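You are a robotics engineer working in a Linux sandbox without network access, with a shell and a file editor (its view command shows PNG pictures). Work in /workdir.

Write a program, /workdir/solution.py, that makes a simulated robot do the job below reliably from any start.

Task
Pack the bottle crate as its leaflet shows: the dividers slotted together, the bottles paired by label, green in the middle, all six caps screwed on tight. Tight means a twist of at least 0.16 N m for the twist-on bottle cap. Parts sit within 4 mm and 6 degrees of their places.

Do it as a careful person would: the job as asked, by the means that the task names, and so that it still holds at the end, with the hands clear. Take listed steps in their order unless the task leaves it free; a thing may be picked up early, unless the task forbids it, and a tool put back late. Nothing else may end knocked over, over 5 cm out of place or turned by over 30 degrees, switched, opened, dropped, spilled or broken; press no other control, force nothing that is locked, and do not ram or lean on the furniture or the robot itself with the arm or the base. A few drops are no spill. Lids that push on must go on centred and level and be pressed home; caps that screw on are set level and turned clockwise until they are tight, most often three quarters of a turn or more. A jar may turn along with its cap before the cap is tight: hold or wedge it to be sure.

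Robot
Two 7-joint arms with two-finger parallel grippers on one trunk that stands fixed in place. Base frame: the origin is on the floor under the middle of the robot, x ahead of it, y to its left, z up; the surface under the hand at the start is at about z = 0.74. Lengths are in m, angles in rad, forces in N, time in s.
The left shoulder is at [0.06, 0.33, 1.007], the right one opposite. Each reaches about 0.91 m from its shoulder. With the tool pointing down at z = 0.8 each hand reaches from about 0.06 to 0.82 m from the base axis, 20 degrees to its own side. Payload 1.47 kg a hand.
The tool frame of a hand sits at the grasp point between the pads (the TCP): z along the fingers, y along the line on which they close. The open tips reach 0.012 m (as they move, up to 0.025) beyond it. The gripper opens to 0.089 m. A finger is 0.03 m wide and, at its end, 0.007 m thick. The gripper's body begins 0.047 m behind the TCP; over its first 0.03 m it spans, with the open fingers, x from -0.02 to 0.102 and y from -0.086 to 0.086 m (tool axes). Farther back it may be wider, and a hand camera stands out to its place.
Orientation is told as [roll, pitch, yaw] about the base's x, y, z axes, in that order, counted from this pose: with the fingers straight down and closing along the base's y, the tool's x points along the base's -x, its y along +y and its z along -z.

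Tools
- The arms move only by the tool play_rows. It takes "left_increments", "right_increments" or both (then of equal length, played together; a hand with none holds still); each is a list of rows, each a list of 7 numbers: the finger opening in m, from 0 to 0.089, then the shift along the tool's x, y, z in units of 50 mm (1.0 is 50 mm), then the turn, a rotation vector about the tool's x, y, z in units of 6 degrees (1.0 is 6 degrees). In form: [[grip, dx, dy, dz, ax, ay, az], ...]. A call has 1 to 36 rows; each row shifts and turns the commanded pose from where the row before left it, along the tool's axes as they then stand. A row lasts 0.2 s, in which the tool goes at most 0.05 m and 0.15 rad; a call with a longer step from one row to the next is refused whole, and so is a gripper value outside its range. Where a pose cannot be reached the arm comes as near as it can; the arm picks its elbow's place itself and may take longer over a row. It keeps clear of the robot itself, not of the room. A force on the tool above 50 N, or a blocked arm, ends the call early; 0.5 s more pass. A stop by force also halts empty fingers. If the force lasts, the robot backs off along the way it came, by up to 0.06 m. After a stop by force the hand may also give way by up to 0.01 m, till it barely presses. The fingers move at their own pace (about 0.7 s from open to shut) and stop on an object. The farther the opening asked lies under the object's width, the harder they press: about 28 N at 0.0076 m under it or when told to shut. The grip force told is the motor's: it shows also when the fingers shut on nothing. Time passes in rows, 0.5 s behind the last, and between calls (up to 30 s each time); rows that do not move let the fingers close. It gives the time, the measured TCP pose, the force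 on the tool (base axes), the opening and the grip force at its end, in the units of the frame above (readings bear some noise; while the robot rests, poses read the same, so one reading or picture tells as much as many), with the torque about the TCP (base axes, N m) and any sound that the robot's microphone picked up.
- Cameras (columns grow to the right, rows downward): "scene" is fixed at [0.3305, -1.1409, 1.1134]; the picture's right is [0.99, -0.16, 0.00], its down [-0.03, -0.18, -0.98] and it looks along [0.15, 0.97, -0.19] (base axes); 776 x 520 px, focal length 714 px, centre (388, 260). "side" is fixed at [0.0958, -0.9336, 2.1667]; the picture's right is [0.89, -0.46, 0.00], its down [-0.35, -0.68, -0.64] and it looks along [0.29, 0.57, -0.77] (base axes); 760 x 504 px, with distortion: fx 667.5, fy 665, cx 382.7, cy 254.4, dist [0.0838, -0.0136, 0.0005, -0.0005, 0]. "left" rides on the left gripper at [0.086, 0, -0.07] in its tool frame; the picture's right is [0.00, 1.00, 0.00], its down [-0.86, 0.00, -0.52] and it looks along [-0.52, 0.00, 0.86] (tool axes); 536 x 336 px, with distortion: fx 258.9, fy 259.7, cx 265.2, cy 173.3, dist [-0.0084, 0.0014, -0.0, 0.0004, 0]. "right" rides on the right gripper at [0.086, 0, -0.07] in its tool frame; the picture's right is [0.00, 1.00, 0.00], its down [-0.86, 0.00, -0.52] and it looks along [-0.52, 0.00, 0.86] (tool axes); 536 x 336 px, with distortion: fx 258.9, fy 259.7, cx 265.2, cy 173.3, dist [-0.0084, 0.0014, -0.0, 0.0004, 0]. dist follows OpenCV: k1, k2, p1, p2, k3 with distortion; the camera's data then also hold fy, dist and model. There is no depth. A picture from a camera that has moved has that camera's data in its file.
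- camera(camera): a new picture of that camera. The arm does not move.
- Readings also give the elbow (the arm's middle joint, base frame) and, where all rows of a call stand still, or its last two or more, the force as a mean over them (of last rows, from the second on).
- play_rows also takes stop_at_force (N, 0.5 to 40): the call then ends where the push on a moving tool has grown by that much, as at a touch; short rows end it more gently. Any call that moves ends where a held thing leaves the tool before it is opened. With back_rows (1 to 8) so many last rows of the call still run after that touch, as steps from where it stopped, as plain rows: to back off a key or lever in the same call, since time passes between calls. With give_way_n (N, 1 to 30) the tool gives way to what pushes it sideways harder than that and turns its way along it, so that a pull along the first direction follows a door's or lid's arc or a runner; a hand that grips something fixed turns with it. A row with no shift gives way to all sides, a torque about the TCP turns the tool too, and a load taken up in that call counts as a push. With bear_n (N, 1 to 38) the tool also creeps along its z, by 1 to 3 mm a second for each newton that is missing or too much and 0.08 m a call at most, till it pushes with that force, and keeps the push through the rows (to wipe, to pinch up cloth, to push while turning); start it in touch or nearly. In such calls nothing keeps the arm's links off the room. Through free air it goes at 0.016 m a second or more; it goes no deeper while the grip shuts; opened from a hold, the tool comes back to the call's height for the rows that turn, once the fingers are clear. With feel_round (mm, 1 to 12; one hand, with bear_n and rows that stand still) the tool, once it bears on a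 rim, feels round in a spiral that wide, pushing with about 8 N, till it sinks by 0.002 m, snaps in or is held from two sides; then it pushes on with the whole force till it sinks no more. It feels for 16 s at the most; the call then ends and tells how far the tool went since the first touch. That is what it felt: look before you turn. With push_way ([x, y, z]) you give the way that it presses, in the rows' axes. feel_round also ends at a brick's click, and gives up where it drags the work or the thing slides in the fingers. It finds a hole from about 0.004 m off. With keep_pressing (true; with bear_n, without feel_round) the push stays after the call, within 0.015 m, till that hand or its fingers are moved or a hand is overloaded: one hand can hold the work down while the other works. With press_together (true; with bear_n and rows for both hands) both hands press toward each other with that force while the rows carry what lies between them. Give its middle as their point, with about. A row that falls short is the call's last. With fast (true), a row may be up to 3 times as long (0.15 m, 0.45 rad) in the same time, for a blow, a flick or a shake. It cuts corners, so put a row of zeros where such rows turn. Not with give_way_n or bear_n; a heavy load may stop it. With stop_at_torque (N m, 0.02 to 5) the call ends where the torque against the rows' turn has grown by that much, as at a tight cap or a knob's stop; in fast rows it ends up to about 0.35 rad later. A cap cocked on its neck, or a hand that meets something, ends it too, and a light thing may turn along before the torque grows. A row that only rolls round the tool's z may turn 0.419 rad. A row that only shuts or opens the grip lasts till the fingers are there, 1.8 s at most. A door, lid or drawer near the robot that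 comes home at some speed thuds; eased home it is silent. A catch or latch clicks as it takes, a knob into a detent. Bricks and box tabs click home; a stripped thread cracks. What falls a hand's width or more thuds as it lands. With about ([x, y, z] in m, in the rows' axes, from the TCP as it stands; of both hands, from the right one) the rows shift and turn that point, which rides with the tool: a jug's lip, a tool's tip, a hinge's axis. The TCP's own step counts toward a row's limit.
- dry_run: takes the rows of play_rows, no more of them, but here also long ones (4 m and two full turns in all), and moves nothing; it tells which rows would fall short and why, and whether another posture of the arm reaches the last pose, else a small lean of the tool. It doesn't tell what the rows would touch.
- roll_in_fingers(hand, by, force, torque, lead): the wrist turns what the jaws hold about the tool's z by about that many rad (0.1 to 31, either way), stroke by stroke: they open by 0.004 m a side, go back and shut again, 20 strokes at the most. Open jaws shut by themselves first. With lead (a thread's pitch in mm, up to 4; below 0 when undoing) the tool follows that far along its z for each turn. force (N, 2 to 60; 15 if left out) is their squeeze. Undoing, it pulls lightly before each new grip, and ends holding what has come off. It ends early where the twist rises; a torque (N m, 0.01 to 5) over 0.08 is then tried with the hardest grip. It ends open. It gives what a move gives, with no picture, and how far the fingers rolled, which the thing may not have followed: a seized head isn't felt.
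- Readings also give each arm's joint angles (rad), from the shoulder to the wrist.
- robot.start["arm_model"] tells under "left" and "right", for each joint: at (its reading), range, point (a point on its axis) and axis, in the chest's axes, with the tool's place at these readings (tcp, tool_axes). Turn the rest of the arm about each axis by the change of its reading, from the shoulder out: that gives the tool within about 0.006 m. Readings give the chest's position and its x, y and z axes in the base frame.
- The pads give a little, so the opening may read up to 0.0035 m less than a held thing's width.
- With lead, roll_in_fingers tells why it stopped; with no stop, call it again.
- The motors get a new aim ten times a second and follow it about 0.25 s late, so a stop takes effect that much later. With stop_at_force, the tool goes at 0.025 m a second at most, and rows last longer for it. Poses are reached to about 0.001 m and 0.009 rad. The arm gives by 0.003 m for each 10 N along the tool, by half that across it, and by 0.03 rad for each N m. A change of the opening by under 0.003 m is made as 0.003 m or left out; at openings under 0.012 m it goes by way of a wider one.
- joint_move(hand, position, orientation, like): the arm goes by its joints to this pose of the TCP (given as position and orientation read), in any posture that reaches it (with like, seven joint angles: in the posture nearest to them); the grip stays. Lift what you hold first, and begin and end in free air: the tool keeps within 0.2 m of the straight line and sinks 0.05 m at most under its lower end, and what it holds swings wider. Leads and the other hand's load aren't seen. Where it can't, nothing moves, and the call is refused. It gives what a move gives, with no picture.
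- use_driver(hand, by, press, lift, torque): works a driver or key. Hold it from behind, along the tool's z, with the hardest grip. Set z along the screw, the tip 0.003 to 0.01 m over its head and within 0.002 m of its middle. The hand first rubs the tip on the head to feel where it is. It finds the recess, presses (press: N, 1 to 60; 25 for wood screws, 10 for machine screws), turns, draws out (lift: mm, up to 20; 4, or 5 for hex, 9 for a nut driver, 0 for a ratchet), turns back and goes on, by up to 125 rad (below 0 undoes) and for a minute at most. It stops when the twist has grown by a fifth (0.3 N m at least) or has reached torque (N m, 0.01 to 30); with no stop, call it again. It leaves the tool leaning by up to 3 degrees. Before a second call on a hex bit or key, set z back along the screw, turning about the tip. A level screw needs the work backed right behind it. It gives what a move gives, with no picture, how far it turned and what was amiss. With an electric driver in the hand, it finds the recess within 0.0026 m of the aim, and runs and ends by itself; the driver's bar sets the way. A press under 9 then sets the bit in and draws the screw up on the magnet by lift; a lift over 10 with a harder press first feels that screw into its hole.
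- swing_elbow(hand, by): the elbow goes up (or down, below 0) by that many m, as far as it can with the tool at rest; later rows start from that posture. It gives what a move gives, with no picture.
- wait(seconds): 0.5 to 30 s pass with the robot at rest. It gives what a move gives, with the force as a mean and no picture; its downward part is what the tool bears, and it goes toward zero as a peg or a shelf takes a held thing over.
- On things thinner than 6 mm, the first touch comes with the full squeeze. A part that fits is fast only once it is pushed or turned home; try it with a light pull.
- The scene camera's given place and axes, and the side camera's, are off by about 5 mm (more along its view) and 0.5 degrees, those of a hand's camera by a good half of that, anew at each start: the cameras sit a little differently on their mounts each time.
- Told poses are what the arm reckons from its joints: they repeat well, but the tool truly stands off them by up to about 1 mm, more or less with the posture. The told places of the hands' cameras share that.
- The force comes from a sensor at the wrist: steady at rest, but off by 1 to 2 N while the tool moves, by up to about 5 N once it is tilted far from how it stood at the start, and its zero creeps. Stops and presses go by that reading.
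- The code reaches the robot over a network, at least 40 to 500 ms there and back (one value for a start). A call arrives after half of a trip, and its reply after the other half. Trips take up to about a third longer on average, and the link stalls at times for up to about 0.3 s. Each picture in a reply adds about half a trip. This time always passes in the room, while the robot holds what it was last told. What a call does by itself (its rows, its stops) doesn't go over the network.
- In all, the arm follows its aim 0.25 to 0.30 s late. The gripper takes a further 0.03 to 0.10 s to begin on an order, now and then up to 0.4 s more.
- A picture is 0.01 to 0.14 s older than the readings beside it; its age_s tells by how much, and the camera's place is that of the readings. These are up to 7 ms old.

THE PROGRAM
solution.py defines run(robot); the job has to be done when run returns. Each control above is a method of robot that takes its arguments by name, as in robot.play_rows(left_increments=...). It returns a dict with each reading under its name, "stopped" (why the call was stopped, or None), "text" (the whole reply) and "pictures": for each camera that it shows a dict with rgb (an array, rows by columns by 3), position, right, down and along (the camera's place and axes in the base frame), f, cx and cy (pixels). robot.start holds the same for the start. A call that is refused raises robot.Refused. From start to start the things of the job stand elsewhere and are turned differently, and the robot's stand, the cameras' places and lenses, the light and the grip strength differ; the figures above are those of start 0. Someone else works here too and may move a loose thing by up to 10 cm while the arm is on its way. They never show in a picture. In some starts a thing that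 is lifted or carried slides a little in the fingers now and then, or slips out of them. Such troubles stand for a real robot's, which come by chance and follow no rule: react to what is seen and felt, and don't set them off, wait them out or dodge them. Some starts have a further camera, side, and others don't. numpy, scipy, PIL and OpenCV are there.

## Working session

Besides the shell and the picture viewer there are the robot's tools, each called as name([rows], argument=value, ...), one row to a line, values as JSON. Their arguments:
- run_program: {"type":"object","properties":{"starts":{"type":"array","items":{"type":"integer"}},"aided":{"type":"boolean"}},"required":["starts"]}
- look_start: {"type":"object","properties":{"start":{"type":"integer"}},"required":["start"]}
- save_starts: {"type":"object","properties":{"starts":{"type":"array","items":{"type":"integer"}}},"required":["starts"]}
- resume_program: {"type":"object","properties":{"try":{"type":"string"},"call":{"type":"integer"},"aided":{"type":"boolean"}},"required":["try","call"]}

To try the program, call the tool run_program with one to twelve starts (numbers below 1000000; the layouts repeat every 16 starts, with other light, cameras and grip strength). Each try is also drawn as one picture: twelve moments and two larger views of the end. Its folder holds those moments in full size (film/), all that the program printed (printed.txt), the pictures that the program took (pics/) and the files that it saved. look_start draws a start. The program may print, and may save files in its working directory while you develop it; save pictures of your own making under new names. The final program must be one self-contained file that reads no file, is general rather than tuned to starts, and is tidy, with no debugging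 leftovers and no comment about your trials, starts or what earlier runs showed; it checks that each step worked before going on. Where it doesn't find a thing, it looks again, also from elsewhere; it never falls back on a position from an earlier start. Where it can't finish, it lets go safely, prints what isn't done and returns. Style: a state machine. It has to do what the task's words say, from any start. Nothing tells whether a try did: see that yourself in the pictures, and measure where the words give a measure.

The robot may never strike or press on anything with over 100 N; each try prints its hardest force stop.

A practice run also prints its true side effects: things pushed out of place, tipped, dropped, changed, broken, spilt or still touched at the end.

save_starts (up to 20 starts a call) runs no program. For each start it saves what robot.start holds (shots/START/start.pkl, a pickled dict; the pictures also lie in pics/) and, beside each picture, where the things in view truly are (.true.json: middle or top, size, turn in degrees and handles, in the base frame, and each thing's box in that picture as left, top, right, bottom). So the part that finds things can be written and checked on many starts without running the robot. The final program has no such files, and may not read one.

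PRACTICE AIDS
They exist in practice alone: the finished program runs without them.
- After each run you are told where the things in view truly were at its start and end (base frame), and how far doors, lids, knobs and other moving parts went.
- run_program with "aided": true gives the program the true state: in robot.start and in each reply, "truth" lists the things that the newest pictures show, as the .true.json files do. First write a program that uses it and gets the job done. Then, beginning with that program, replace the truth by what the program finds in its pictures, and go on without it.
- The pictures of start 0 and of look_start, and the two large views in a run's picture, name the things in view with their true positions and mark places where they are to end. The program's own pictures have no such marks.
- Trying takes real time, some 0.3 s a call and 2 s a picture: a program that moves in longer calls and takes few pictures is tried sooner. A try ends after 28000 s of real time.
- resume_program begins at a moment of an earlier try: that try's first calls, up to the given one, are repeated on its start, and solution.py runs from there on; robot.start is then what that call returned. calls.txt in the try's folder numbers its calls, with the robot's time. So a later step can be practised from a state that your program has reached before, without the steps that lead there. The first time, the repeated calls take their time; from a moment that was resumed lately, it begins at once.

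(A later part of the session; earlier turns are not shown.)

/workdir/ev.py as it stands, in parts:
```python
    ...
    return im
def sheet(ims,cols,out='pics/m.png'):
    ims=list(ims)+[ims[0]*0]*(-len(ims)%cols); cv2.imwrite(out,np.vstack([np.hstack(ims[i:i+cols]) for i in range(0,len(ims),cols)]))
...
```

run_program(starts=[2000,2001,2002,2003,2004,2005,2006,2007,2008,2009,2010,2011])

```text
start 2000: the program ran to its end; ended at 1029 s after 594 calls; force stops 0; side effects: none; picture: runs/024_start2000/film.png
truly, at the start (base frame, m): bottle crate middle [0.623, 0.091, 0.777], turned 93.0 degrees; long divider middle [0.755, -0.171, 0.779], turned -81.0 degrees; short divider middle [0.672, -0.184, 0.779], turned -81.0 degrees; short divider middle [0.713, -0.178, 0.779], turned -81.0 degrees; ripe mango bottle middle [0.75, 0.09, 0.814], turned -105.0 degrees; ripe mango bottle middle [0.591, 0.428, 0.814], turned 36.0 degrees; green mango bottle middle [0.497, 0.335, 0.814], turned -92.0 degrees; green mango bottle middle [0.854, 0.414, 0.814], turned 40.0 degrees; mango milk bottle middle [0.752, 0.371, 0.814], turned -166.0 degrees; mango milk bottle middle [0.625, 0.276, 0.814], turned -166.0 degrees; twist-on bottle cap middle [0.496, 0.071, 0.748], turned 113.0 degrees; twist-on bottle cap middle [0.459, -0.063, 0.748], turned 179.0 degrees; twist-on bottle cap middle [0.448, -0.202, 0.748], turned -39.0 degrees; twist-on bottle cap middle [0.559, -0.098, 0.748], turned -159.0 degrees; twist-on bottle cap middle [0.598, -0.165, 0.748], turned -94.0 degrees; twist-on bottle cap middle [0.566, -0.244, 0.748], turned -127.0 degrees
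truly, at the end (base frame, m): bottle crate middle [0.547, 0.045, 0.777], turned 163.0 degrees; long divider middle [0.546, 0.045, 0.779], turned 163.0 degrees; short divider middle [0.517, 0.053, 0.779], turned -107.0 degrees; short divider middle [0.576, 0.036, 0.779], turned -107.0 degrees; ripe mango bottle middle [0.616, 0.059, 0.822], turned -129.0 degrees; ripe mango bottle middle [0.597, -0.003, 0.822], turned -13.0 degrees; green mango bottle middle [0.539, 0.016, 0.822], turned -118.0 degrees; green mango bottle middle [0.555, 0.075, 0.822], turned 5.0 degrees; mango milk bottle middle [0.496, 0.093, 0.822], turned 157.0 degrees; mango milk bottle middle [0.478, 0.033, 0.822], turned 174.0 degrees; twist-on bottle cap middle [0.539, 0.016, 0.891], turned -85.0 degrees; twist-on bottle cap middle [0.597, -0.003, 0.891], turned 162.0 degrees; twist-on bottle cap middle [0.478, 0.033, 0.891], turned -60.0 degrees; twist-on bottle cap middle [0.616, 0.059, 0.891], turned -165.0 degrees; twist-on bottle cap middle [0.555, 0.075, 0.891], turned -180.0 degrees; twist-on bottle cap middle [0.496, 0.093, 0.891], turned 149.0 degrees
TAKE_CAP: the cap is not seen
A red bottle's cap is tight, at 0.32 N m.
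A green bottle's cap is tight, at 0.28 N m.
A blue bottle's cap is tight, at 0.42 N m.
A red bottle's cap is tight, at 0.32 N m.
A green bottle's cap is tight, at 0.43 N m.
A blue bottle's cap is tight, at 0.29 N m.
The crate is packed and all six caps are tight.

start 2001: the program ran to its end; ended at 925 s after 564 calls; force stops 0; side effects: none; picture: runs/024_start2001/film.png
truly, at the start (base frame, m): bottle crate middle [0.612, 0.001, 0.777], turned -81.0 degrees; long divider middle [0.732, -0.265, 0.779], turned -90.0 degrees; short divider middle [0.648, -0.265, 0.779], turned -90.0 degrees; short divider middle [0.69, -0.265, 0.779], turned -90.0 degrees; ripe mango bottle middle [0.704, 0.169, 0.814], turned 155.0 degrees; ripe mango bottle middle [0.536, 0.355, 0.814], turned 169.0 degrees; green mango bottle middle [0.479, 0.159, 0.814], turned -1.0 degrees; green mango bottle middle [0.653, 0.351, 0.814], turned 103.0 degrees; mango milk bottle middle [0.766, 0.292, 0.814], turned 86.0 degrees; mango milk bottle middle [0.525, 0.245, 0.814], turned -121.0 degrees; twist-on bottle cap middle [0.461, -0.134, 0.748], turned -62.0 degrees; twist-on bottle cap middle [0.441, -0.256, 0.748], turned -165.0 degrees; twist-on bottle cap middle [0.482, -0.326, 0.748], turned 149.0 degrees; twist-on bottle cap middle [0.545, -0.182, 0.748], turned 24.0 degrees; twist-on bottle cap middle [0.565, -0.286, 0.748], turned -6.0 degrees; twist-on bottle cap middle [0.617, -0.374, 0.748], turned 78.0 degrees
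truly, at the end (base frame, m): bottle crate middle [0.572, 0.002, 0.777], turned 1.0 degrees; long divider middle [0.572, 0.003, 0.779], turned -179.0 degrees; short divider middle [0.541, 0.003, 0.779], turned -89.0 degrees; short divider middle [0.604, 0.003, 0.779], turned -89.0 degrees; ripe mango bottle middle [0.636, 0.036, 0.822], turned 103.0 degrees; ripe mango bottle middle [0.634, -0.026, 0.822], turned 121.0 degrees; green mango bottle middle [0.574, -0.028, 0.822], turned -23.0 degrees; green mango bottle middle [0.572, 0.034, 0.822], turned 85.0 degrees; mango milk bottle middle [0.51, 0.033, 0.822], turned 81.0 degrees; mango milk bottle middle [0.51, -0.029, 0.822], turned -153.0 degrees; twist-on bottle cap middle [0.634, -0.026, 0.891], turned -97.0 degrees; twist-on bottle cap middle [0.572, 0.034, 0.891], turned 175.0 degrees; twist-on bottle cap middle [0.51, -0.029, 0.891], turned 15.0 degrees; twist-on bottle cap middle [0.636, 0.036, 0.891], turned 20.0 degrees; twist-on bottle cap middle [0.574, -0.028, 0.891], turned -33.0 degrees; twist-on bottle cap middle [0.51, 0.033, 0.891], turned 69.0 degrees
START_CAP: the cap has slid in the fingers
A red bottle's cap is tight, at 0.34 N m.
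A green bottle's cap is tight, at 0.37 N m.
A blue bottle's cap is tight, at 0.31 N m.
A red bottle's cap is tight, at 0.36 N m.
A green bottle's cap is tight, at 0.32 N m.
A blue bottle's cap is tight, at 0.29 N m.
The crate is packed and all six caps are tight.

start 2002: the program ran to its end; ended at 622 s after 330 calls; force stops 0; side effects: none; picture: runs/024_start2002/film.png
truly, at the start (base frame, m): bottle crate middle [0.696, 0.019, 0.777], turned -102.0 degrees; long divider middle [0.782, -0.215, 0.779], turned -90.0 degrees; short divider middle [0.698, -0.215, 0.779], turned -90.0 degrees; short divider middle [0.74, -0.215, 0.779], turned -90.0 degrees; ripe mango bottle middle [0.772, 0.22, 0.814], turned -172.0 degrees; ripe mango bottle middle [0.558, 0.408, 0.814], turned 172.0 degrees; green mango bottle middle [0.555, 0.326, 0.814], turned -27.0 degrees; green mango bottle middle [0.926, 0.35, 0.814], turned 45.0 degrees; mango milk bottle middle [0.681, 0.332, 0.814], turned 27.0 degrees; mango milk bottle middle [0.535, 0.192, 0.814], turned -106.0 degrees; twist-on bottle cap middle [0.477, -0.075, 0.748], turned -172.0 degrees; twist-on bottle cap middle [0.546, -0.195, 0.748], turned -68.0 degrees; twist-on bottle cap middle [0.511, -0.311, 0.748], turned -106.0 degrees; twist-on bottle cap middle [0.516, 0.06, 0.748], turned -179.0 degrees; twist-on bottle cap middle [0.634, -0.201, 0.748], turned 101.0 degrees; twist-on bottle cap middle [0.591, -0.28, 0.748], turned 45.0 degrees
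truly, at the end (base frame, m): bottle crate middle [0.569, 0.001, 0.777], turned -180.0 degrees; long divider middle [0.57, 0.001, 0.779], turned -180.0 degrees; short divider middle [0.669, -0.215, 0.779], turned -90.0 degrees; short divider middle [0.743, -0.216, 0.767], turned -90.0 degrees; ripe mango bottle middle [0.772, 0.22, 0.814], turned -172.0 degrees; ripe mango bottle middle [0.558, 0.408, 0.814], turned 172.0 degrees; green mango bottle middle [0.555, 0.326, 0.814], turned -27.0 degrees; green mango bottle middle [0.926, 0.35, 0.814], turned 45.0 degrees; mango milk bottle middle [0.681, 0.332, 0.814], turned 27.0 degrees; mango milk bottle middle [0.535, 0.192, 0.814], turned -106.0 degrees; twist-on bottle cap middle [0.487, -0.141, 0.748], turned -174.0 degrees; twist-on bottle cap middle [0.546, -0.195, 0.748], turned -68.0 degrees; twist-on bottle cap middle [0.511, -0.311, 0.748], turned -106.0 degrees; twist-on bottle cap middle [0.596, -0.142, 0.748], turned 84.0 degrees; twist-on bottle cap middle [0.629, -0.201, 0.748], turned 99.0 degrees; twist-on bottle cap middle [0.591, -0.28, 0.748], turned 45.0 degrees
SET_CRATE: the cap has left the fingers
FIT_DIVIDER: stopped in row 6 (right hand): the held thing left the tool; the commanded pose is now the measured one
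TAKE_DIVIDER: the rack is not seen
TAKE_DIVIDER: the rack is not seen
TAKE_DIVIDER: the rack is not seen
TAKE_DIVIDER: the rack is not seen
TAKE_DIVIDER: the rack is not seen
TAKE_DIVIDER: the rack is not seen
TAKE_DIVIDER: the rack is not seen
TAKE_DIVIDER: the rack is not seen
TAKE_DIVIDER: the rack is not seen
Not done: 2 dividers to fit, 6 bottles to place, 6 caps to screw tight, and the last check.

start 2003: the program ran to its end; ended at 1104 s after 677 calls; force stops 0; side effects: none; picture: runs/024_start2003/film.png
truly, at the start (base frame, m): bottle crate middle [0.644, 0.041, 0.777], turned -90.0 degrees; long divider middle [0.76, -0.207, 0.779], turned -89.0 degrees; short divider middle [0.676, -0.208, 0.779], turned -89.0 degrees; short divider middle [0.718, -0.207, 0.779], turned -89.0 degrees; ripe mango bottle middle [0.744, 0.216, 0.814], turned 110.0 degrees; ripe mango bottle middle [0.473, 0.275, 0.814], turned 150.0 degrees; green mango bottle middle [0.566, 0.324, 0.814], turned -46.0 degrees; green mango bottle middle [0.751, 0.406, 0.814], turned -44.0 degrees; mango milk bottle middle [0.635, 0.211, 0.814], turned 38.0 degrees; mango milk bottle middle [0.451, 0.095, 0.814], turned -179.0 degrees; twist-on bottle cap middle [0.479, -0.151, 0.748], turned -145.0 degrees; twist-on bottle cap middle [0.454, -0.233, 0.748], turned 71.0 degrees; twist-on bottle cap middle [0.453, -0.303, 0.748], turned -53.0 degrees; twist-on bottle cap middle [0.601, -0.121, 0.748], turned -142.0 degrees; twist-on bottle cap middle [0.6, -0.189, 0.748], turned -86.0 degrees; twist-on bottle cap middle [0.592, -0.266, 0.748], turned 106.0 degrees
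truly, at the end (base frame, m): bottle crate middle [0.563, 0.017, 0.777], turned 1.0 degrees; long divider middle [0.563, 0.017, 0.779], turned -179.0 degrees; short divider middle [0.532, 0.017, 0.779], turned -89.0 degrees; short divider middle [0.594, 0.018, 0.779], turned -90.0 degrees; ripe mango bottle middle [0.626, 0.049, 0.822], turned 11.0 degrees; ripe mango bottle middle [0.625, -0.014, 0.822], turned 160.0 degrees; green mango bottle middle [0.565, -0.015, 0.822], turned -61.0 degrees; green mango bottle middle [0.563, 0.048, 0.822], turned -79.0 degrees; mango milk bottle middle [0.5, 0.05, 0.822], turned 44.0 degrees; mango milk bottle middle [0.5, -0.014, 0.822], turned 161.0 degrees; twist-on bottle cap middle [0.626, 0.049, 0.891], turned -154.0 degrees; twist-on bottle cap middle [0.563, 0.048, 0.891], turned 54.0 degrees; twist-on bottle cap middle [0.5, 0.05, 0.891], turned -69.0 degrees; twist-on bottle cap middle [0.625, -0.014, 0.891], turned -167.0 degrees; twist-on bottle cap middle [0.565, -0.015, 0.891], turned -180.0 degrees; twist-on bottle cap middle [0.5, -0.014, 0.891], turned -26.0 degrees
START_CAP: the cap does not go over the neck
A red bottle's cap is tight, at 0.36 N m.
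A green bottle's cap is tight, at 0.36 N m.
A blue bottle's cap is tight, at 0.32 N m.
A red bottle's cap is tight, at 0.37 N m.
A green bottle's cap is tight, at 0.33 N m.
A blue bottle's cap is tight, at 0.35 N m.
The crate is packed and all six caps are tight.

start 2004: the program ran to its end; ended at 926 s after 527 calls; force stops 0; side effects: none; picture: runs/024_start2004/film.png
truly, at the start (base frame, m): bottle crate middle [0.537, 0.0, 0.777], turned -96.0 degrees; long divider middle [0.645, -0.298, 0.779], turned -88.0 degrees; short divider middle [0.561, -0.301, 0.779], turned -88.0 degrees; short divider middle [0.603, -0.299, 0.779], turned -88.0 degrees; ripe mango bottle middle [0.627, 0.187, 0.814], turned -64.0 degrees; ripe mango bottle middle [0.432, 0.377, 0.814], turned 8.0 degrees; green mango bottle middle [0.367, 0.13, 0.814], turned -2.0 degrees; green mango bottle middle [0.741, 0.326, 0.814], turned 8.0 degrees; mango milk bottle middle [0.545, 0.287, 0.814], turned -176.0 degrees; mango milk bottle middle [0.465, 0.164, 0.814], turned -155.0 degrees; twist-on bottle cap middle [0.361, -0.024, 0.748], turned 110.0 degrees; twist-on bottle cap middle [0.376, -0.249, 0.748], turned -18.0 degrees; twist-on bottle cap middle [0.355, -0.361, 0.748], turned -68.0 degrees; twist-on bottle cap middle [0.563, -0.177, 0.748], turned 1.0 degrees; twist-on bottle cap middle [0.487, -0.245, 0.748], turned -21.0 degrees; twist-on bottle cap middle [0.42, -0.365, 0.748], turned -172.0 degrees
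truly, at the end (base frame, m): bottle crate middle [0.541, 0.001, 0.777], turned -179.0 degrees; long divider middle [0.541, 0.0, 0.779], turned -179.0 degrees; short divider middle [0.51, 0.0, 0.779], turned -89.0 degrees; short divider middle [0.573, 0.001, 0.779], turned -89.0 degrees; ripe mango bottle middle [0.604, 0.034, 0.822], turned -129.0 degrees; ripe mango bottle middle [0.603, -0.028, 0.822], turned -41.0 degrees; green mango bottle middle [0.543, -0.03, 0.822], turned 23.0 degrees; green mango bottle middle [0.542, 0.032, 0.822], turned 7.0 degrees; mango milk bottle middle [0.478, 0.032, 0.822], turned 148.0 degrees; mango milk bottle middle [0.48, -0.032, 0.822], turned 164.0 degrees; twist-on bottle cap middle [0.604, 0.034, 0.891], turned -111.0 degrees; twist-on bottle cap middle [0.542, 0.032, 0.891], turned -147.0 degrees; twist-on bottle cap middle [0.478, 0.032, 0.891], turned 165.0 degrees; twist-on bottle cap middle [0.603, -0.028, 0.891], turned -138.0 degrees; twist-on bottle cap middle [0.543, -0.03, 0.891], turned -78.0 degrees; twist-on bottle cap middle [0.48, -0.032, 0.891], turned 124.0 degrees
A red bottle's cap is tight, at 0.27 N m.
A green bottle's cap is tight, at 0.26 N m.
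A blue bottle's cap is tight, at 0.26 N m.
A red bottle's cap is tight, at 0.35 N m.
A green bottle's cap is tight, at 0.26 N m.
A blue bottle's cap is tight, at 0.35 N m.
The crate is packed and all six caps are tight.

start 2005: the program ran to its end; ended at 876 s after 536 calls; force stops 0; side effects: none; picture: runs/024_start2005/film.png
truly, at the start (base frame, m): bottle crate middle [0.569, 0.004, 0.777], turned -96.0 degrees; long divider middle [0.697, -0.24, 0.779], turned -77.0 degrees; short divider middle [0.616, -0.26, 0.779], turned -77.0 degrees; short divider middle [0.657, -0.25, 0.779], turned -77.0 degrees; ripe mango bottle middle [0.674, 0.169, 0.814], turned 69.0 degrees; ripe mango bottle middle [0.502, 0.347, 0.814], turned -26.0 degrees; green mango bottle middle [0.42, 0.247, 0.814], turned 4.0 degrees; green mango bottle middle [0.854, 0.313, 0.814], turned -1.0 degrees; mango milk bottle middle [0.62, 0.285, 0.814], turned 166.0 degrees; mango milk bottle middle [0.43, 0.07, 0.814], turned 43.0 degrees; twist-on bottle cap middle [0.412, -0.144, 0.748], turned 52.0 degrees; twist-on bottle cap middle [0.414, -0.256, 0.748], turned -92.0 degrees; twist-on bottle cap middle [0.427, -0.344, 0.748], turned -77.0 degrees; twist-on bottle cap middle [0.527, -0.167, 0.748], turned -62.0 degrees; twist-on bottle cap middle [0.47, -0.246, 0.748], turned 93.0 degrees; twist-on bottle cap middle [0.527, -0.371, 0.748], turned -109.0 degrees
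truly, at the end (base frame, m): bottle crate middle [0.571, -0.012, 0.777], turned -163.0 degrees; long divider middle [0.571, -0.011, 0.779], turned 17.0 degrees; short divider middle [0.541, -0.02, 0.779], turned 107.0 degrees; short divider middle [0.601, -0.002, 0.779], turned 107.0 degrees; ripe mango bottle middle [0.622, 0.038, 0.822], turned 2.0 degrees; ripe mango bottle middle [0.64, -0.023, 0.822], turned -70.0 degrees; green mango bottle middle [0.581, -0.041, 0.822], turned 11.0 degrees; green mango bottle middle [0.563, 0.019, 0.822], turned -85.0 degrees; mango milk bottle middle [0.503, 0.001, 0.822], turned 96.0 degrees; mango milk bottle middle [0.521, -0.059, 0.822], turned 66.0 degrees; twist-on bottle cap middle [0.622, 0.038, 0.891], turned -3.0 degrees; twist-on bottle cap middle [0.563, 0.019, 0.891], turned -108.0 degrees; twist-on bottle cap middle [0.521, -0.059, 0.891], turned 147.0 degrees; twist-on bottle cap middle [0.64, -0.023, 0.891], turned -125.0 degrees; twist-on bottle cap middle [0.581, -0.041, 0.891], turned -1.0 degrees; twist-on bottle cap middle [0.503, 0.001, 0.891], turned -115.0 degrees
TAKE_CAP: the cap is not seen
A red bottle's cap is tight, at 0.30 N m.
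A green bottle's cap is tight, at 0.31 N m.
A blue bottle's cap is tight, at 0.35 N m.
A red bottle's cap is tight, at 0.28 N m.
A green bottle's cap is tight, at 0.31 N m.
A blue bottle's cap is tight, at 0.29 N m.
The crate is packed and all six caps are tight.

start 2006: the program ran to its end; ended at 907 s after 546 calls; force stops 0; side effects: none; picture: runs/024_start2006/film.png
truly, at the start (base frame, m): bottle crate middle [0.607, 0.037, 0.777], turned -75.0 degrees; long divider middle [0.693, -0.258, 0.779], turned -91.0 degrees; short divider middle [0.609, -0.256, 0.779], turned -91.0 degrees; short divider middle [0.651, -0.257, 0.779], turned -91.0 degrees; ripe mango bottle middle [0.631, 0.221, 0.814], turned -158.0 degrees; ripe mango bottle middle [0.557, 0.409, 0.814], turned -25.0 degrees; green mango bottle middle [0.435, 0.313, 0.814], turned -25.0 degrees; green mango bottle middle [0.757, 0.338, 0.814], turned -23.0 degrees; mango milk bottle middle [0.586, 0.316, 0.814], turned -47.0 degrees; mango milk bottle middle [0.501, 0.223, 0.814], turned 133.0 degrees; twist-on bottle cap middle [0.414, 0.084, 0.748], turned -149.0 degrees; twist-on bottle cap middle [0.412, -0.163, 0.748], turned 48.0 degrees; twist-on bottle cap middle [0.438, -0.295, 0.748], turned -108.0 degrees; twist-on bottle cap middle [0.63, -0.125, 0.748], turned -118.0 degrees; twist-on bottle cap middle [0.549, -0.12, 0.748], turned -88.0 degrees; twist-on bottle cap middle [0.516, -0.195, 0.748], turned -9.0 degrees
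truly, at the end (base frame, m): bottle crate middle [0.537, 0.031, 0.777], turned 0.0 degrees; long divider middle [0.536, 0.032, 0.779], turned 180.0 degrees; short divider middle [0.505, 0.032, 0.779], turned -90.0 degrees; short divider middle [0.567, 0.032, 0.779], turned -90.0 degrees; ripe mango bottle middle [0.6, 0.065, 0.822], turned 125.0 degrees; ripe mango bottle middle [0.599, 0.001, 0.822], turned -69.0 degrees; green mango bottle middle [0.535, 0.0, 0.822], turned -27.0 degrees; green mango bottle middle [0.537, 0.064, 0.822], turned -36.0 degrees; mango milk bottle middle [0.474, 0.065, 0.822], turned -80.0 degrees; mango milk bottle middle [0.474, 0.001, 0.822], turned 102.0 degrees; twist-on bottle cap middle [0.6, 0.065, 0.891], turned 79.0 degrees; twist-on bottle cap middle [0.474, 0.001, 0.891], turned 29.0 degrees; twist-on bottle cap middle [0.474, 0.065, 0.891], turned 132.0 degrees; twist-on bottle cap middle [0.535, 0.0, 0.891], turned -144.0 degrees; twist-on bottle cap middle [0.599, 0.001, 0.891], turned -122.0 degrees; twist-on bottle cap middle [0.537, 0.064, 0.891], turned -26.0 degrees
SET_CRATE: the fingers closed to 0.0000 m, which is no crate
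A red bottle's cap is tight, at 0.27 N m.
A green bottle's cap is tight, at 0.31 N m.
A blue bottle's cap is tight, at 0.27 N m.
A red bottle's cap is tight, at 0.33 N m.
A green bottle's cap is tight, at 0.32 N m.
A blue bottle's cap is tight, at 0.32 N m.
The crate is packed and all six caps are tight.

start 2007: the program ran to its end; ended at 1249 s after 684 calls; force stops 0; side effects: none; picture: runs/024_start2007/film.png
truly, at the start (base frame, m): bottle crate middle [0.673, 0.117, 0.777], turned 6.0 degrees; long divider middle [0.746, -0.081, 0.779], turned -88.0 degrees; short divider middle [0.662, -0.085, 0.779], turned -88.0 degrees; short divider middle [0.704, -0.083, 0.779], turned -88.0 degrees; ripe mango bottle middle [0.687, 0.37, 0.814], turned 29.0 degrees; ripe mango bottle middle [0.632, 0.489, 0.814], turned 87.0 degrees; green mango bottle middle [0.552, 0.411, 0.814], turned 81.0 degrees; green mango bottle middle [0.778, 0.51, 0.814], turned -110.0 degrees; mango milk bottle middle [0.847, 0.41, 0.814], turned -83.0 degrees; mango milk bottle middle [0.542, 0.289, 0.814], turned 42.0 degrees; twist-on bottle cap middle [0.456, -0.042, 0.748], turned -117.0 degrees; twist-on bottle cap middle [0.451, -0.123, 0.748], turned -94.0 degrees; twist-on bottle cap middle [0.457, -0.255, 0.748], turned -137.0 degrees; twist-on bottle cap middle [0.461, 0.154, 0.748], turned 109.0 degrees; twist-on bottle cap middle [0.593, -0.091, 0.748], turned 122.0 degrees; twist-on bottle cap middle [0.568, -0.215, 0.748], turned -162.0 degrees
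truly, at the end (base frame, m): bottle crate middle [0.537, 0.045, 0.777], turned 17.0 degrees; long divider middle [0.537, 0.045, 0.779], turned -163.0 degrees; short divider middle [0.507, 0.036, 0.779], turned -73.0 degrees; short divider middle [0.566, 0.055, 0.779], turned -73.0 degrees; ripe mango bottle middle [0.588, 0.095, 0.822], turned -61.0 degrees; ripe mango bottle middle [0.608, 0.035, 0.822], turned 50.0 degrees; green mango bottle middle [0.546, 0.017, 0.822], turned 70.0 degrees; green mango bottle middle [0.528, 0.074, 0.822], turned -158.0 degrees; mango milk bottle middle [0.468, 0.056, 0.822], turned 179.0 degrees; mango milk bottle middle [0.486, -0.003, 0.822], turned -16.0 degrees; twist-on bottle cap middle [0.546, 0.017, 0.891], turned -132.0 degrees; twist-on bottle cap middle [0.588, 0.095, 0.891], turned -118.0 degrees; twist-on bottle cap middle [0.486, -0.003, 0.891], turned 85.0 degrees; twist-on bottle cap middle [0.608, 0.035, 0.891], turned -119.0 degrees; twist-on bottle cap middle [0.468, 0.056, 0.891], turned 34.0 degrees; twist-on bottle cap middle [0.528, 0.074, 0.891], turned 177.0 degrees
FIT_DIVIDER: the crate is not seen
START_CAP: the cap has slid in the fingers
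A red bottle's cap is tight, at 0.32 N m.
A green bottle's cap is tight, at 0.26 N m.
A blue bottle's cap is tight, at 0.44 N m.
A red bottle's cap is tight, at 0.26 N m.
A green bottle's cap is tight, at 0.27 N m.
A blue bottle's cap is tight, at 0.30 N m.
The crate is packed and all six caps are tight.

start 2008: the program ran to its end; ended at 1025 s after 536 calls; force stops 0; side effects: none; picture: runs/024_start2008/film.png
truly, at the start (base frame, m): bottle crate middle [0.681, 0.025, 0.777], turned -139.0 degrees; long divider middle [0.781, -0.214, 0.779], turned -74.0 degrees; short divider middle [0.701, -0.237, 0.779], turned -74.0 degrees; short divider middle [0.741, -0.225, 0.779], turned -74.0 degrees; ripe mango bottle middle [0.712, 0.229, 0.814], turned 148.0 degrees; ripe mango bottle middle [0.503, 0.42, 0.814], turned 120.0 degrees; green mango bottle middle [0.622, 0.329, 0.814], turned -27.0 degrees; green mango bottle middle [0.664, 0.429, 0.814], turned -12.0 degrees; mango milk bottle middle [0.813, 0.367, 0.814], turned -64.0 degrees; mango milk bottle middle [0.576, 0.238, 0.814], turned 74.0 degrees; twist-on bottle cap middle [0.487, -0.066, 0.748], turned -99.0 degrees; twist-on bottle cap middle [0.593, -0.278, 0.748], turned -73.0 degrees; twist-on bottle cap middle [0.511, -0.309, 0.748], turned 90.0 degrees; twist-on bottle cap middle [0.515, -0.133, 0.748], turned 37.0 degrees; twist-on bottle cap middle [0.589, -0.195, 0.748], turned -93.0 degrees; twist-on bottle cap middle [0.654, -0.344, 0.748], turned 109.0 degrees
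truly, at the end (base frame, m): bottle crate middle [0.572, 0.001, 0.777], turned 180.0 degrees; long divider middle [0.572, 0.002, 0.779], turned 0.0 degrees; short divider middle [0.542, 0.001, 0.779], turned 90.0 degrees; short divider middle [0.603, 0.001, 0.779], turned 90.0 degrees; ripe mango bottle middle [0.633, 0.032, 0.822], turned 60.0 degrees; ripe mango bottle middle [0.636, -0.029, 0.822], turned 89.0 degrees; green mango bottle middle [0.573, -0.029, 0.822], turned -33.0 degrees; green mango bottle middle [0.573, 0.034, 0.822], turned -37.0 degrees; mango milk bottle middle [0.508, 0.032, 0.822], turned -87.0 degrees; mango milk bottle middle [0.51, -0.029, 0.822], turned 41.0 degrees; twist-on bottle cap middle [0.573, -0.029, 0.891], turned -130.0 degrees; twist-on bottle cap middle [0.573, 0.034, 0.891], turned -92.0 degrees; twist-on bottle cap middle [0.51, -0.029, 0.891], turned 66.0 degrees; twist-on bottle cap middle [0.636, -0.029, 0.891], turned 0.0 degrees; twist-on bottle cap middle [0.633, 0.032, 0.891], turned -149.0 degrees; twist-on bottle cap middle [0.508, 0.032, 0.891], turned -16.0 degrees
A red bottle's cap is tight, at 0.27 N m.
A green bottle's cap is tight, at 0.28 N m.
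A blue bottle's cap is tight, at 0.43 N m.
A red bottle's cap is tight, at 0.29 N m.
A green bottle's cap is tight, at 0.26 N m.
A blue bottle's cap is tight, at 0.38 N m.
The crate is packed and all six caps are tight.

start 2009: the program ran to its end; ended at 1320 s after 675 calls; force stops 0; side effects: bc cap6 on the floor; picture: runs/024_start2009/film.png
truly, at the start (base frame, m): bottle crate middle [0.604, 0.13, 0.777], turned 53.0 degrees; long divider middle [0.714, -0.149, 0.779], turned -107.0 degrees; short divider middle [0.633, -0.125, 0.779], turned -107.0 degrees; short divider middle [0.673, -0.137, 0.779], turned -107.0 degrees; ripe mango bottle middle [0.685, 0.301, 0.814], turned 173.0 degrees; ripe mango bottle middle [0.588, 0.463, 0.814], turned -70.0 degrees; green mango bottle middle [0.48, 0.398, 0.814], turned -2.0 degrees; green mango bottle middle [0.72, 0.498, 0.814], turned 134.0 degrees; mango milk bottle middle [0.774, 0.416, 0.814], turned 87.0 degrees; mango milk bottle middle [0.596, 0.316, 0.814], turned -17.0 degrees; twist-on bottle cap middle [0.401, 0.154, 0.748], turned -14.0 degrees; twist-on bottle cap middle [0.402, -0.122, 0.748], turned -76.0 degrees; twist-on bottle cap middle [0.442, -0.206, 0.748], turned -83.0 degrees; twist-on bottle cap middle [0.55, -0.075, 0.748], turned -91.0 degrees; twist-on bottle cap middle [0.4, -0.043, 0.748], turned -179.0 degrees; twist-on bottle cap middle [0.485, -0.072, 0.748], turned -124.0 degrees
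truly, at the end (base frame, m): bottle crate middle [0.5, 0.093, 0.777], turned 0.0 degrees; long divider middle [0.5, 0.093, 0.779], turned -180.0 degrees; short divider middle [0.468, 0.094, 0.779], turned -90.0 degrees; short divider middle [0.53, 0.092, 0.779], turned -90.0 degrees; ripe mango bottle middle [0.562, 0.123, 0.822], turned 99.0 degrees; ripe mango bottle middle [0.559, 0.062, 0.822], turned -148.0 degrees; green mango bottle middle [0.499, 0.06, 0.822], turned -29.0 degrees; green mango bottle middle [0.499, 0.123, 0.822], turned 109.0 degrees; mango milk bottle middle [0.437, 0.125, 0.822], turned 63.0 degrees; mango milk bottle middle [0.436, 0.062, 0.822], turned -58.0 degrees; twist-on bottle cap middle [0.436, 0.062, 0.892], turned -112.0 degrees; twist-on bottle cap middle [0.499, 0.123, 0.891], turned -96.0 degrees; twist-on bottle cap middle [0.437, 0.125, 0.891], turned -101.0 degrees; twist-on bottle cap middle [0.499, 0.06, 0.892], turned -87.0 degrees; twist-on bottle cap middle [0.562, 0.123, 0.891], turned 169.0 degrees; twist-on bottle cap middle [-0.14, -1.38, 0.02], turned -84.0 degrees
A red bottle's cap is tight, at 0.27 N m.
A green bottle's cap is tight, at 0.30 N m.
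A blue bottle's cap is tight, at 0.27 N m.
TIGHTEN_CAP: the bottle's top in cell (1, -1) is not seen
TIGHTEN_CAP: the bottle's top in cell (1, -1) is not seen
TIGHTEN_CAP: the bottle's top in cell (1, -1) is not seen
TIGHTEN_CAP: the bottle's top in cell (1, -1) is not seen
TIGHTEN_CAP: the bottle's top in cell (1, -1) is not seen
TIGHTEN_CAP: the bottle's top in cell (1, -1) is not seen
TIGHTEN_CAP: the bottle's top in cell (1, -1) is not seen
TIGHTEN_CAP: the bottle's top in cell (1, -1) is not seen
TIGHTEN_CAP: the bottle's top in cell (1, -1) is not seen
TIGHTEN_CAP: the bottle's top in cell (1, -1) is not seen
Not done: 0 dividers to fit, 0 bottles to place, 3 caps to screw tight, and the last check.

start 2010: the program ran to its end; ended at 1016 s after 541 calls; force stops 0; side effects: none; picture: runs/024_start2010/film.png
truly, at the start (base frame, m): bottle crate middle [0.636, 0.145, 0.777], turned -87.0 degrees; long divider middle [0.717, -0.119, 0.779], turned -78.0 degrees; short divider middle [0.635, -0.136, 0.779], turned -78.0 degrees; short divider middle [0.676, -0.128, 0.779], turned -78.0 degrees; ripe mango bottle middle [0.749, 0.302, 0.814], turned -109.0 degrees; ripe mango bottle middle [0.512, 0.494, 0.814], turned 84.0 degrees; green mango bottle middle [0.659, 0.417, 0.814], turned -25.0 degrees; green mango bottle middle [0.825, 0.541, 0.814], turned -171.0 degrees; mango milk bottle middle [0.798, 0.401, 0.814], turned -178.0 degrees; mango milk bottle middle [0.588, 0.304, 0.814], turned 38.0 degrees; twist-on bottle cap middle [0.511, 0.036, 0.748], turned -128.0 degrees; twist-on bottle cap middle [0.46, -0.094, 0.748], turned -116.0 degrees; twist-on bottle cap middle [0.454, -0.182, 0.748], turned 137.0 degrees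; twist-on bottle cap middle [0.553, -0.028, 0.748], turned -93.0 degrees; twist-on bottle cap middle [0.552, -0.1, 0.748], turned -126.0 degrees; twist-on bottle cap middle [0.532, -0.188, 0.748], turned 164.0 degrees
truly, at the end (base frame, m): bottle crate middle [0.541, 0.046, 0.777], turned 0.0 degrees; long divider middle [0.54, 0.046, 0.779], turned 180.0 degrees; short divider middle [0.509, 0.047, 0.779], turned -90.0 degrees; short divider middle [0.571, 0.047, 0.779], turned -91.0 degrees; ripe mango bottle middle [0.603, 0.076, 0.822], turned 169.0 degrees; ripe mango bottle middle [0.602, 0.015, 0.822], turned 49.0 degrees; green mango bottle middle [0.541, 0.016, 0.822], turned -36.0 degrees; green mango bottle middle [0.541, 0.076, 0.822], turned 157.0 degrees; mango milk bottle middle [0.478, 0.079, 0.822], turned 160.0 degrees; mango milk bottle middle [0.477, 0.017, 0.822], turned 33.0 degrees; twist-on bottle cap middle [0.541, 0.076, 0.891], turned 3.0 degrees; twist-on bottle cap middle [0.603, 0.076, 0.891], turned -140.0 degrees; twist-on bottle cap middle [0.478, 0.079, 0.891], turned 21.0 degrees; twist-on bottle cap middle [0.541, 0.016, 0.891], turned -116.0 degrees; twist-on bottle cap middle [0.602, 0.015, 0.891], turned 151.0 degrees; twist-on bottle cap middle [0.477, 0.017, 0.891], turned 129.0 degrees
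A red bottle's cap is tight, at 0.30 N m.
A green bottle's cap is tight, at 0.35 N m.
A blue bottle's cap is tight, at 0.31 N m.
A red bottle's cap is tight, at 0.34 N m.
A green bottle's cap is tight, at 0.32 N m.
A blue bottle's cap is tight, at 0.30 N m.
The crate is packed and all six caps are tight.

start 2011: the program ran to its end; ended at 935 s after 554 calls; force stops 0; side effects: none; picture: runs/024_start2011/film.png
truly, at the start (base frame, m): bottle crate middle [0.636, 0.135, 0.777], turned 2.0 degrees; long divider middle [0.737, -0.146, 0.779], turned -98.0 degrees; short divider middle [0.653, -0.134, 0.779], turned -98.0 degrees; short divider middle [0.695, -0.14, 0.779], turned -98.0 degrees; ripe mango bottle middle [0.676, 0.271, 0.814], turned 175.0 degrees; ripe mango bottle middle [0.544, 0.497, 0.814], turned -46.0 degrees; green mango bottle middle [0.581, 0.411, 0.814], turned -9.0 degrees; green mango bottle middle [0.739, 0.49, 0.814], turned 175.0 degrees; mango milk bottle middle [0.688, 0.389, 0.814], turned 163.0 degrees; mango milk bottle middle [0.584, 0.267, 0.814], turned 93.0 degrees; twist-on bottle cap middle [0.471, 0.057, 0.748], turned -41.0 degrees; twist-on bottle cap middle [0.476, -0.131, 0.748], turned 154.0 degrees; twist-on bottle cap middle [0.451, -0.202, 0.748], turned -133.0 degrees; twist-on bottle cap middle [0.619, -0.028, 0.748], turned 164.0 degrees; twist-on bottle cap middle [0.551, 0.006, 0.748], turned -44.0 degrees; twist-on bottle cap middle [0.576, -0.204, 0.748], turned 26.0 degrees
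truly, at the end (base frame, m): bottle crate middle [0.543, 0.046, 0.777], turned 1.0 degrees; long divider middle [0.543, 0.046, 0.779], turned -179.0 degrees; short divider middle [0.512, 0.045, 0.779], turned -89.0 degrees; short divider middle [0.574, 0.046, 0.779], turned -89.0 degrees; ripe mango bottle middle [0.606, 0.079, 0.822], turned 78.0 degrees; ripe mango bottle middle [0.606, 0.015, 0.822], turned -87.0 degrees; green mango bottle middle [0.543, 0.016, 0.822], turned -19.0 degrees; green mango bottle middle [0.543, 0.077, 0.822], turned 145.0 degrees; mango milk bottle middle [0.479, 0.078, 0.822], turned 158.0 degrees; mango milk bottle middle [0.479, 0.013, 0.822], turned 56.0 degrees; twist-on bottle cap middle [0.606, 0.015, 0.891], turned -16.0 degrees; twist-on bottle cap middle [0.543, 0.016, 0.891], turned 144.0 degrees; twist-on bottle cap middle [0.479, 0.078, 0.891], turned -154.0 degrees; twist-on bottle cap middle [0.543, 0.077, 0.891], turned 71.0 degrees; twist-on bottle cap middle [0.606, 0.079, 0.891], turned -68.0 degrees; twist-on bottle cap middle [0.479, 0.013, 0.891], turned -39.0 degrees
A red bottle's cap is tight, at 0.26 N m.
A green bottle's cap is tight, at 0.33 N m.
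A blue bottle's cap is tight, at 0.36 N m.
A red bottle's cap is tight, at 0.38 N m.
A green bottle's cap is tight, at 0.30 N m.
A blue bottle's cap is tight, at 0.34 N m.
The crate is packed and all six caps are tight.
```

```bash
cd /workdir; ls runs/024_start2009/pics | grep png | tr '\n' ' ' | sed 's/.png//g; s/_right/R/g; s/_left/L/g'; echo; head -5 runs/024_start2009/calls.txt | cut -c1-300; grep -n -i -E "thud|heard" runs/024_start2009/calls.txt | head
```

```text
000L 000R 000_scene 000_side 005L 008L 010L 015R 018R 020R 023R 028R 031R 033R 035R 038R 043L 046L 048L 051L 053L 055L 061R 063R 082L 095L 099R 110L 115R 128R 138L 143R 156R 167L 171R 188L 195L 203L 206L 212L 221L 223L 231L 240L 245L 251L 259L 261L 268L 277L 281L 289L 297L 301R 303R 310R 317R 319R 322R 329R 339R 341R 343R 350R 360R 362R 364R 371R 380R 384R 386R 392R 401R 403R 405R 412R 421R 424R 431R 447R 454R 468R 475R 496L 503L 512L 514L 516L 520R 522R 524R 529L 537L 539L 541L 545R 547R 549R 554L 562L 564L 566L 570R 572R 574R 579L 587L 589L 591L 595R 597R 599R 604L 612L 614L 616L 620R 622R 624R 629L 636L 638L 641L 645R 647R 649R 654L 661L 663L 665L 669R 671R 674R 679L 686L 688L 690L 694R 696R 698R 704L 711L 713L 715L 719R 721R 723R 728L 
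1 2.7 s joint_move
2 5.4 s joint_move
3 7.9 s play_rows
4 8.2 s camera
5 11.3 s play_rows
```

View /workdir/runs/024_start2009/film.png

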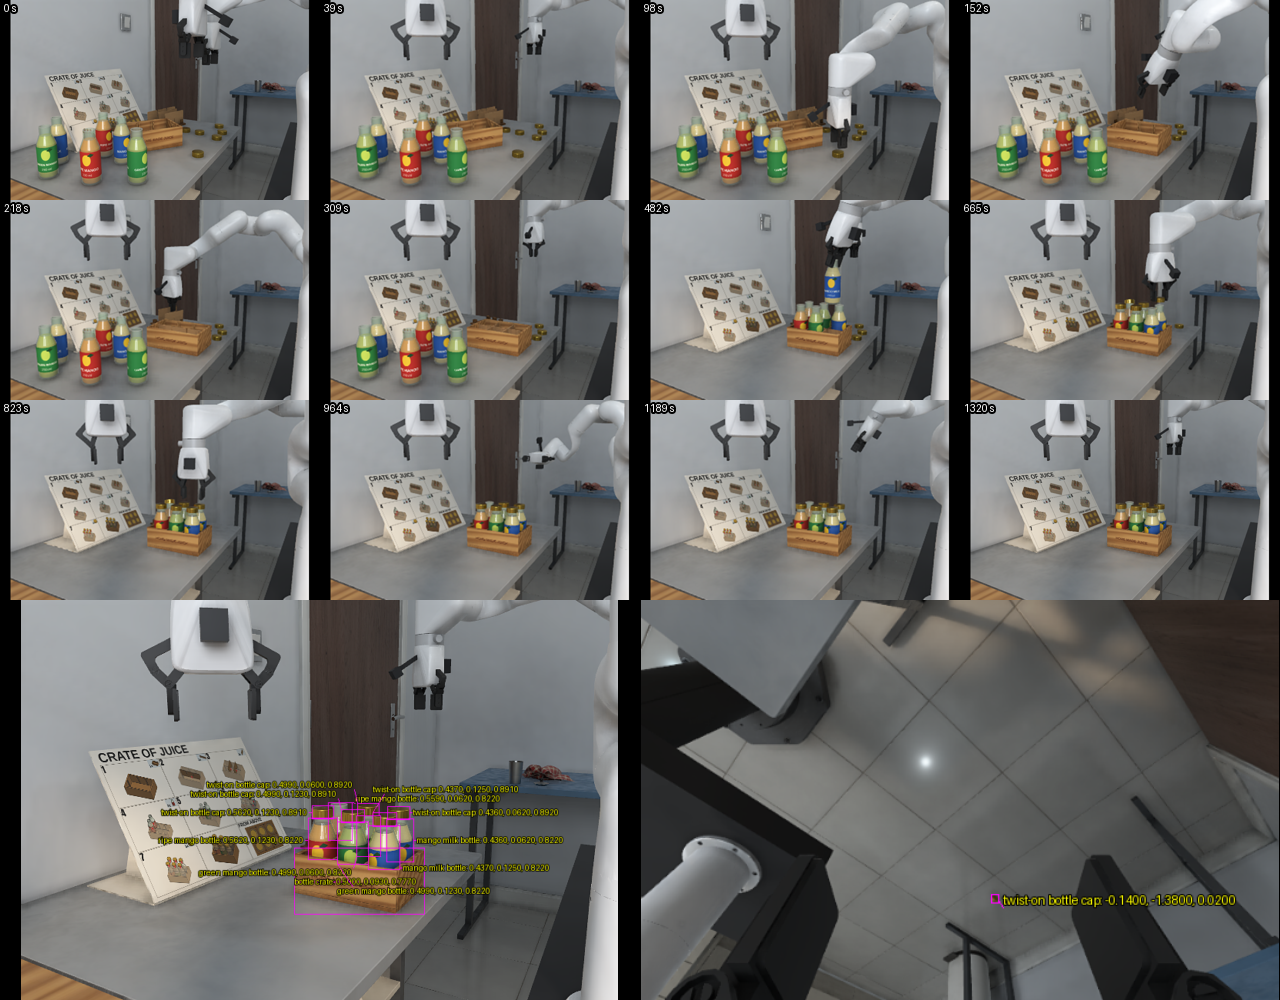

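```bash
cd /workdir && cat > pm.py <<'E'
import sys,cv2,glob,numpy as np
# pm.py run cols x0 x1 y0 y1 scale n...
d=sys.argv[1]; cols,x0,x1,y0,y1=map(int,sys.argv[2:7]); sc=float(sys.argv[7]); ims=[]
for n in sys.argv[8:]:
    im=cv2.resize(cv2.imread(glob.glob(f'runs/{d}/pics/{int(n):03d}_*.png')[0])[y0:y1,x0:x1],None,fx=sc,fy=sc,interpolation=cv2.INTER_CUBIC); cv2.putText(im,n,(2,12),0,0.45,(0,255,255)); ims.append(im)
ims+=[ims[0]*0]*(-len(ims)%cols); cv2.imwrite('pics/m.png',np.vstack([np.hstack(ims[i:i+cols]) for i in range(0,len(ims),cols)]))
E
python pm.py 024_start2009 4 168 368 90 290 1.7 303 310 317 329 339 360 424 431 447 468 475 496; awk '$2>510 && $2<600' runs/024_start2009/calls.txt | tr '\n' ';' | sed 's/ s play_rows//g'
```

```text
266 511.2;267 513.1;268 518.7;269 518.9 s camera;270 520.7;271 523.6;272 526.8;273 528.4;274 529.8;275 531.0;276 531.3 s camera;277 533.8;278 534.1 s camera;279 537.1;280 537.4 s camera;281 538.5;282 539.5;283 541.7;284 543.4;285 545.4;286 552.8;287 553.0 s camera;288 554.7;289 555.7;290 556.6;291 559.7;292 562.9;293 564.5;294 566.0;295 567.2;296 567.4 s camera;297 569.9;298 570.2 s camera;299 573.2;300 573.5 s camera;301 574.5;302 575.5;303 577.7;304 579.5;305 581.4;306 588.8;307 589.0 s camera;308 590.7;309 591.7;310 592.6;311 595.4;312 598.8;
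```

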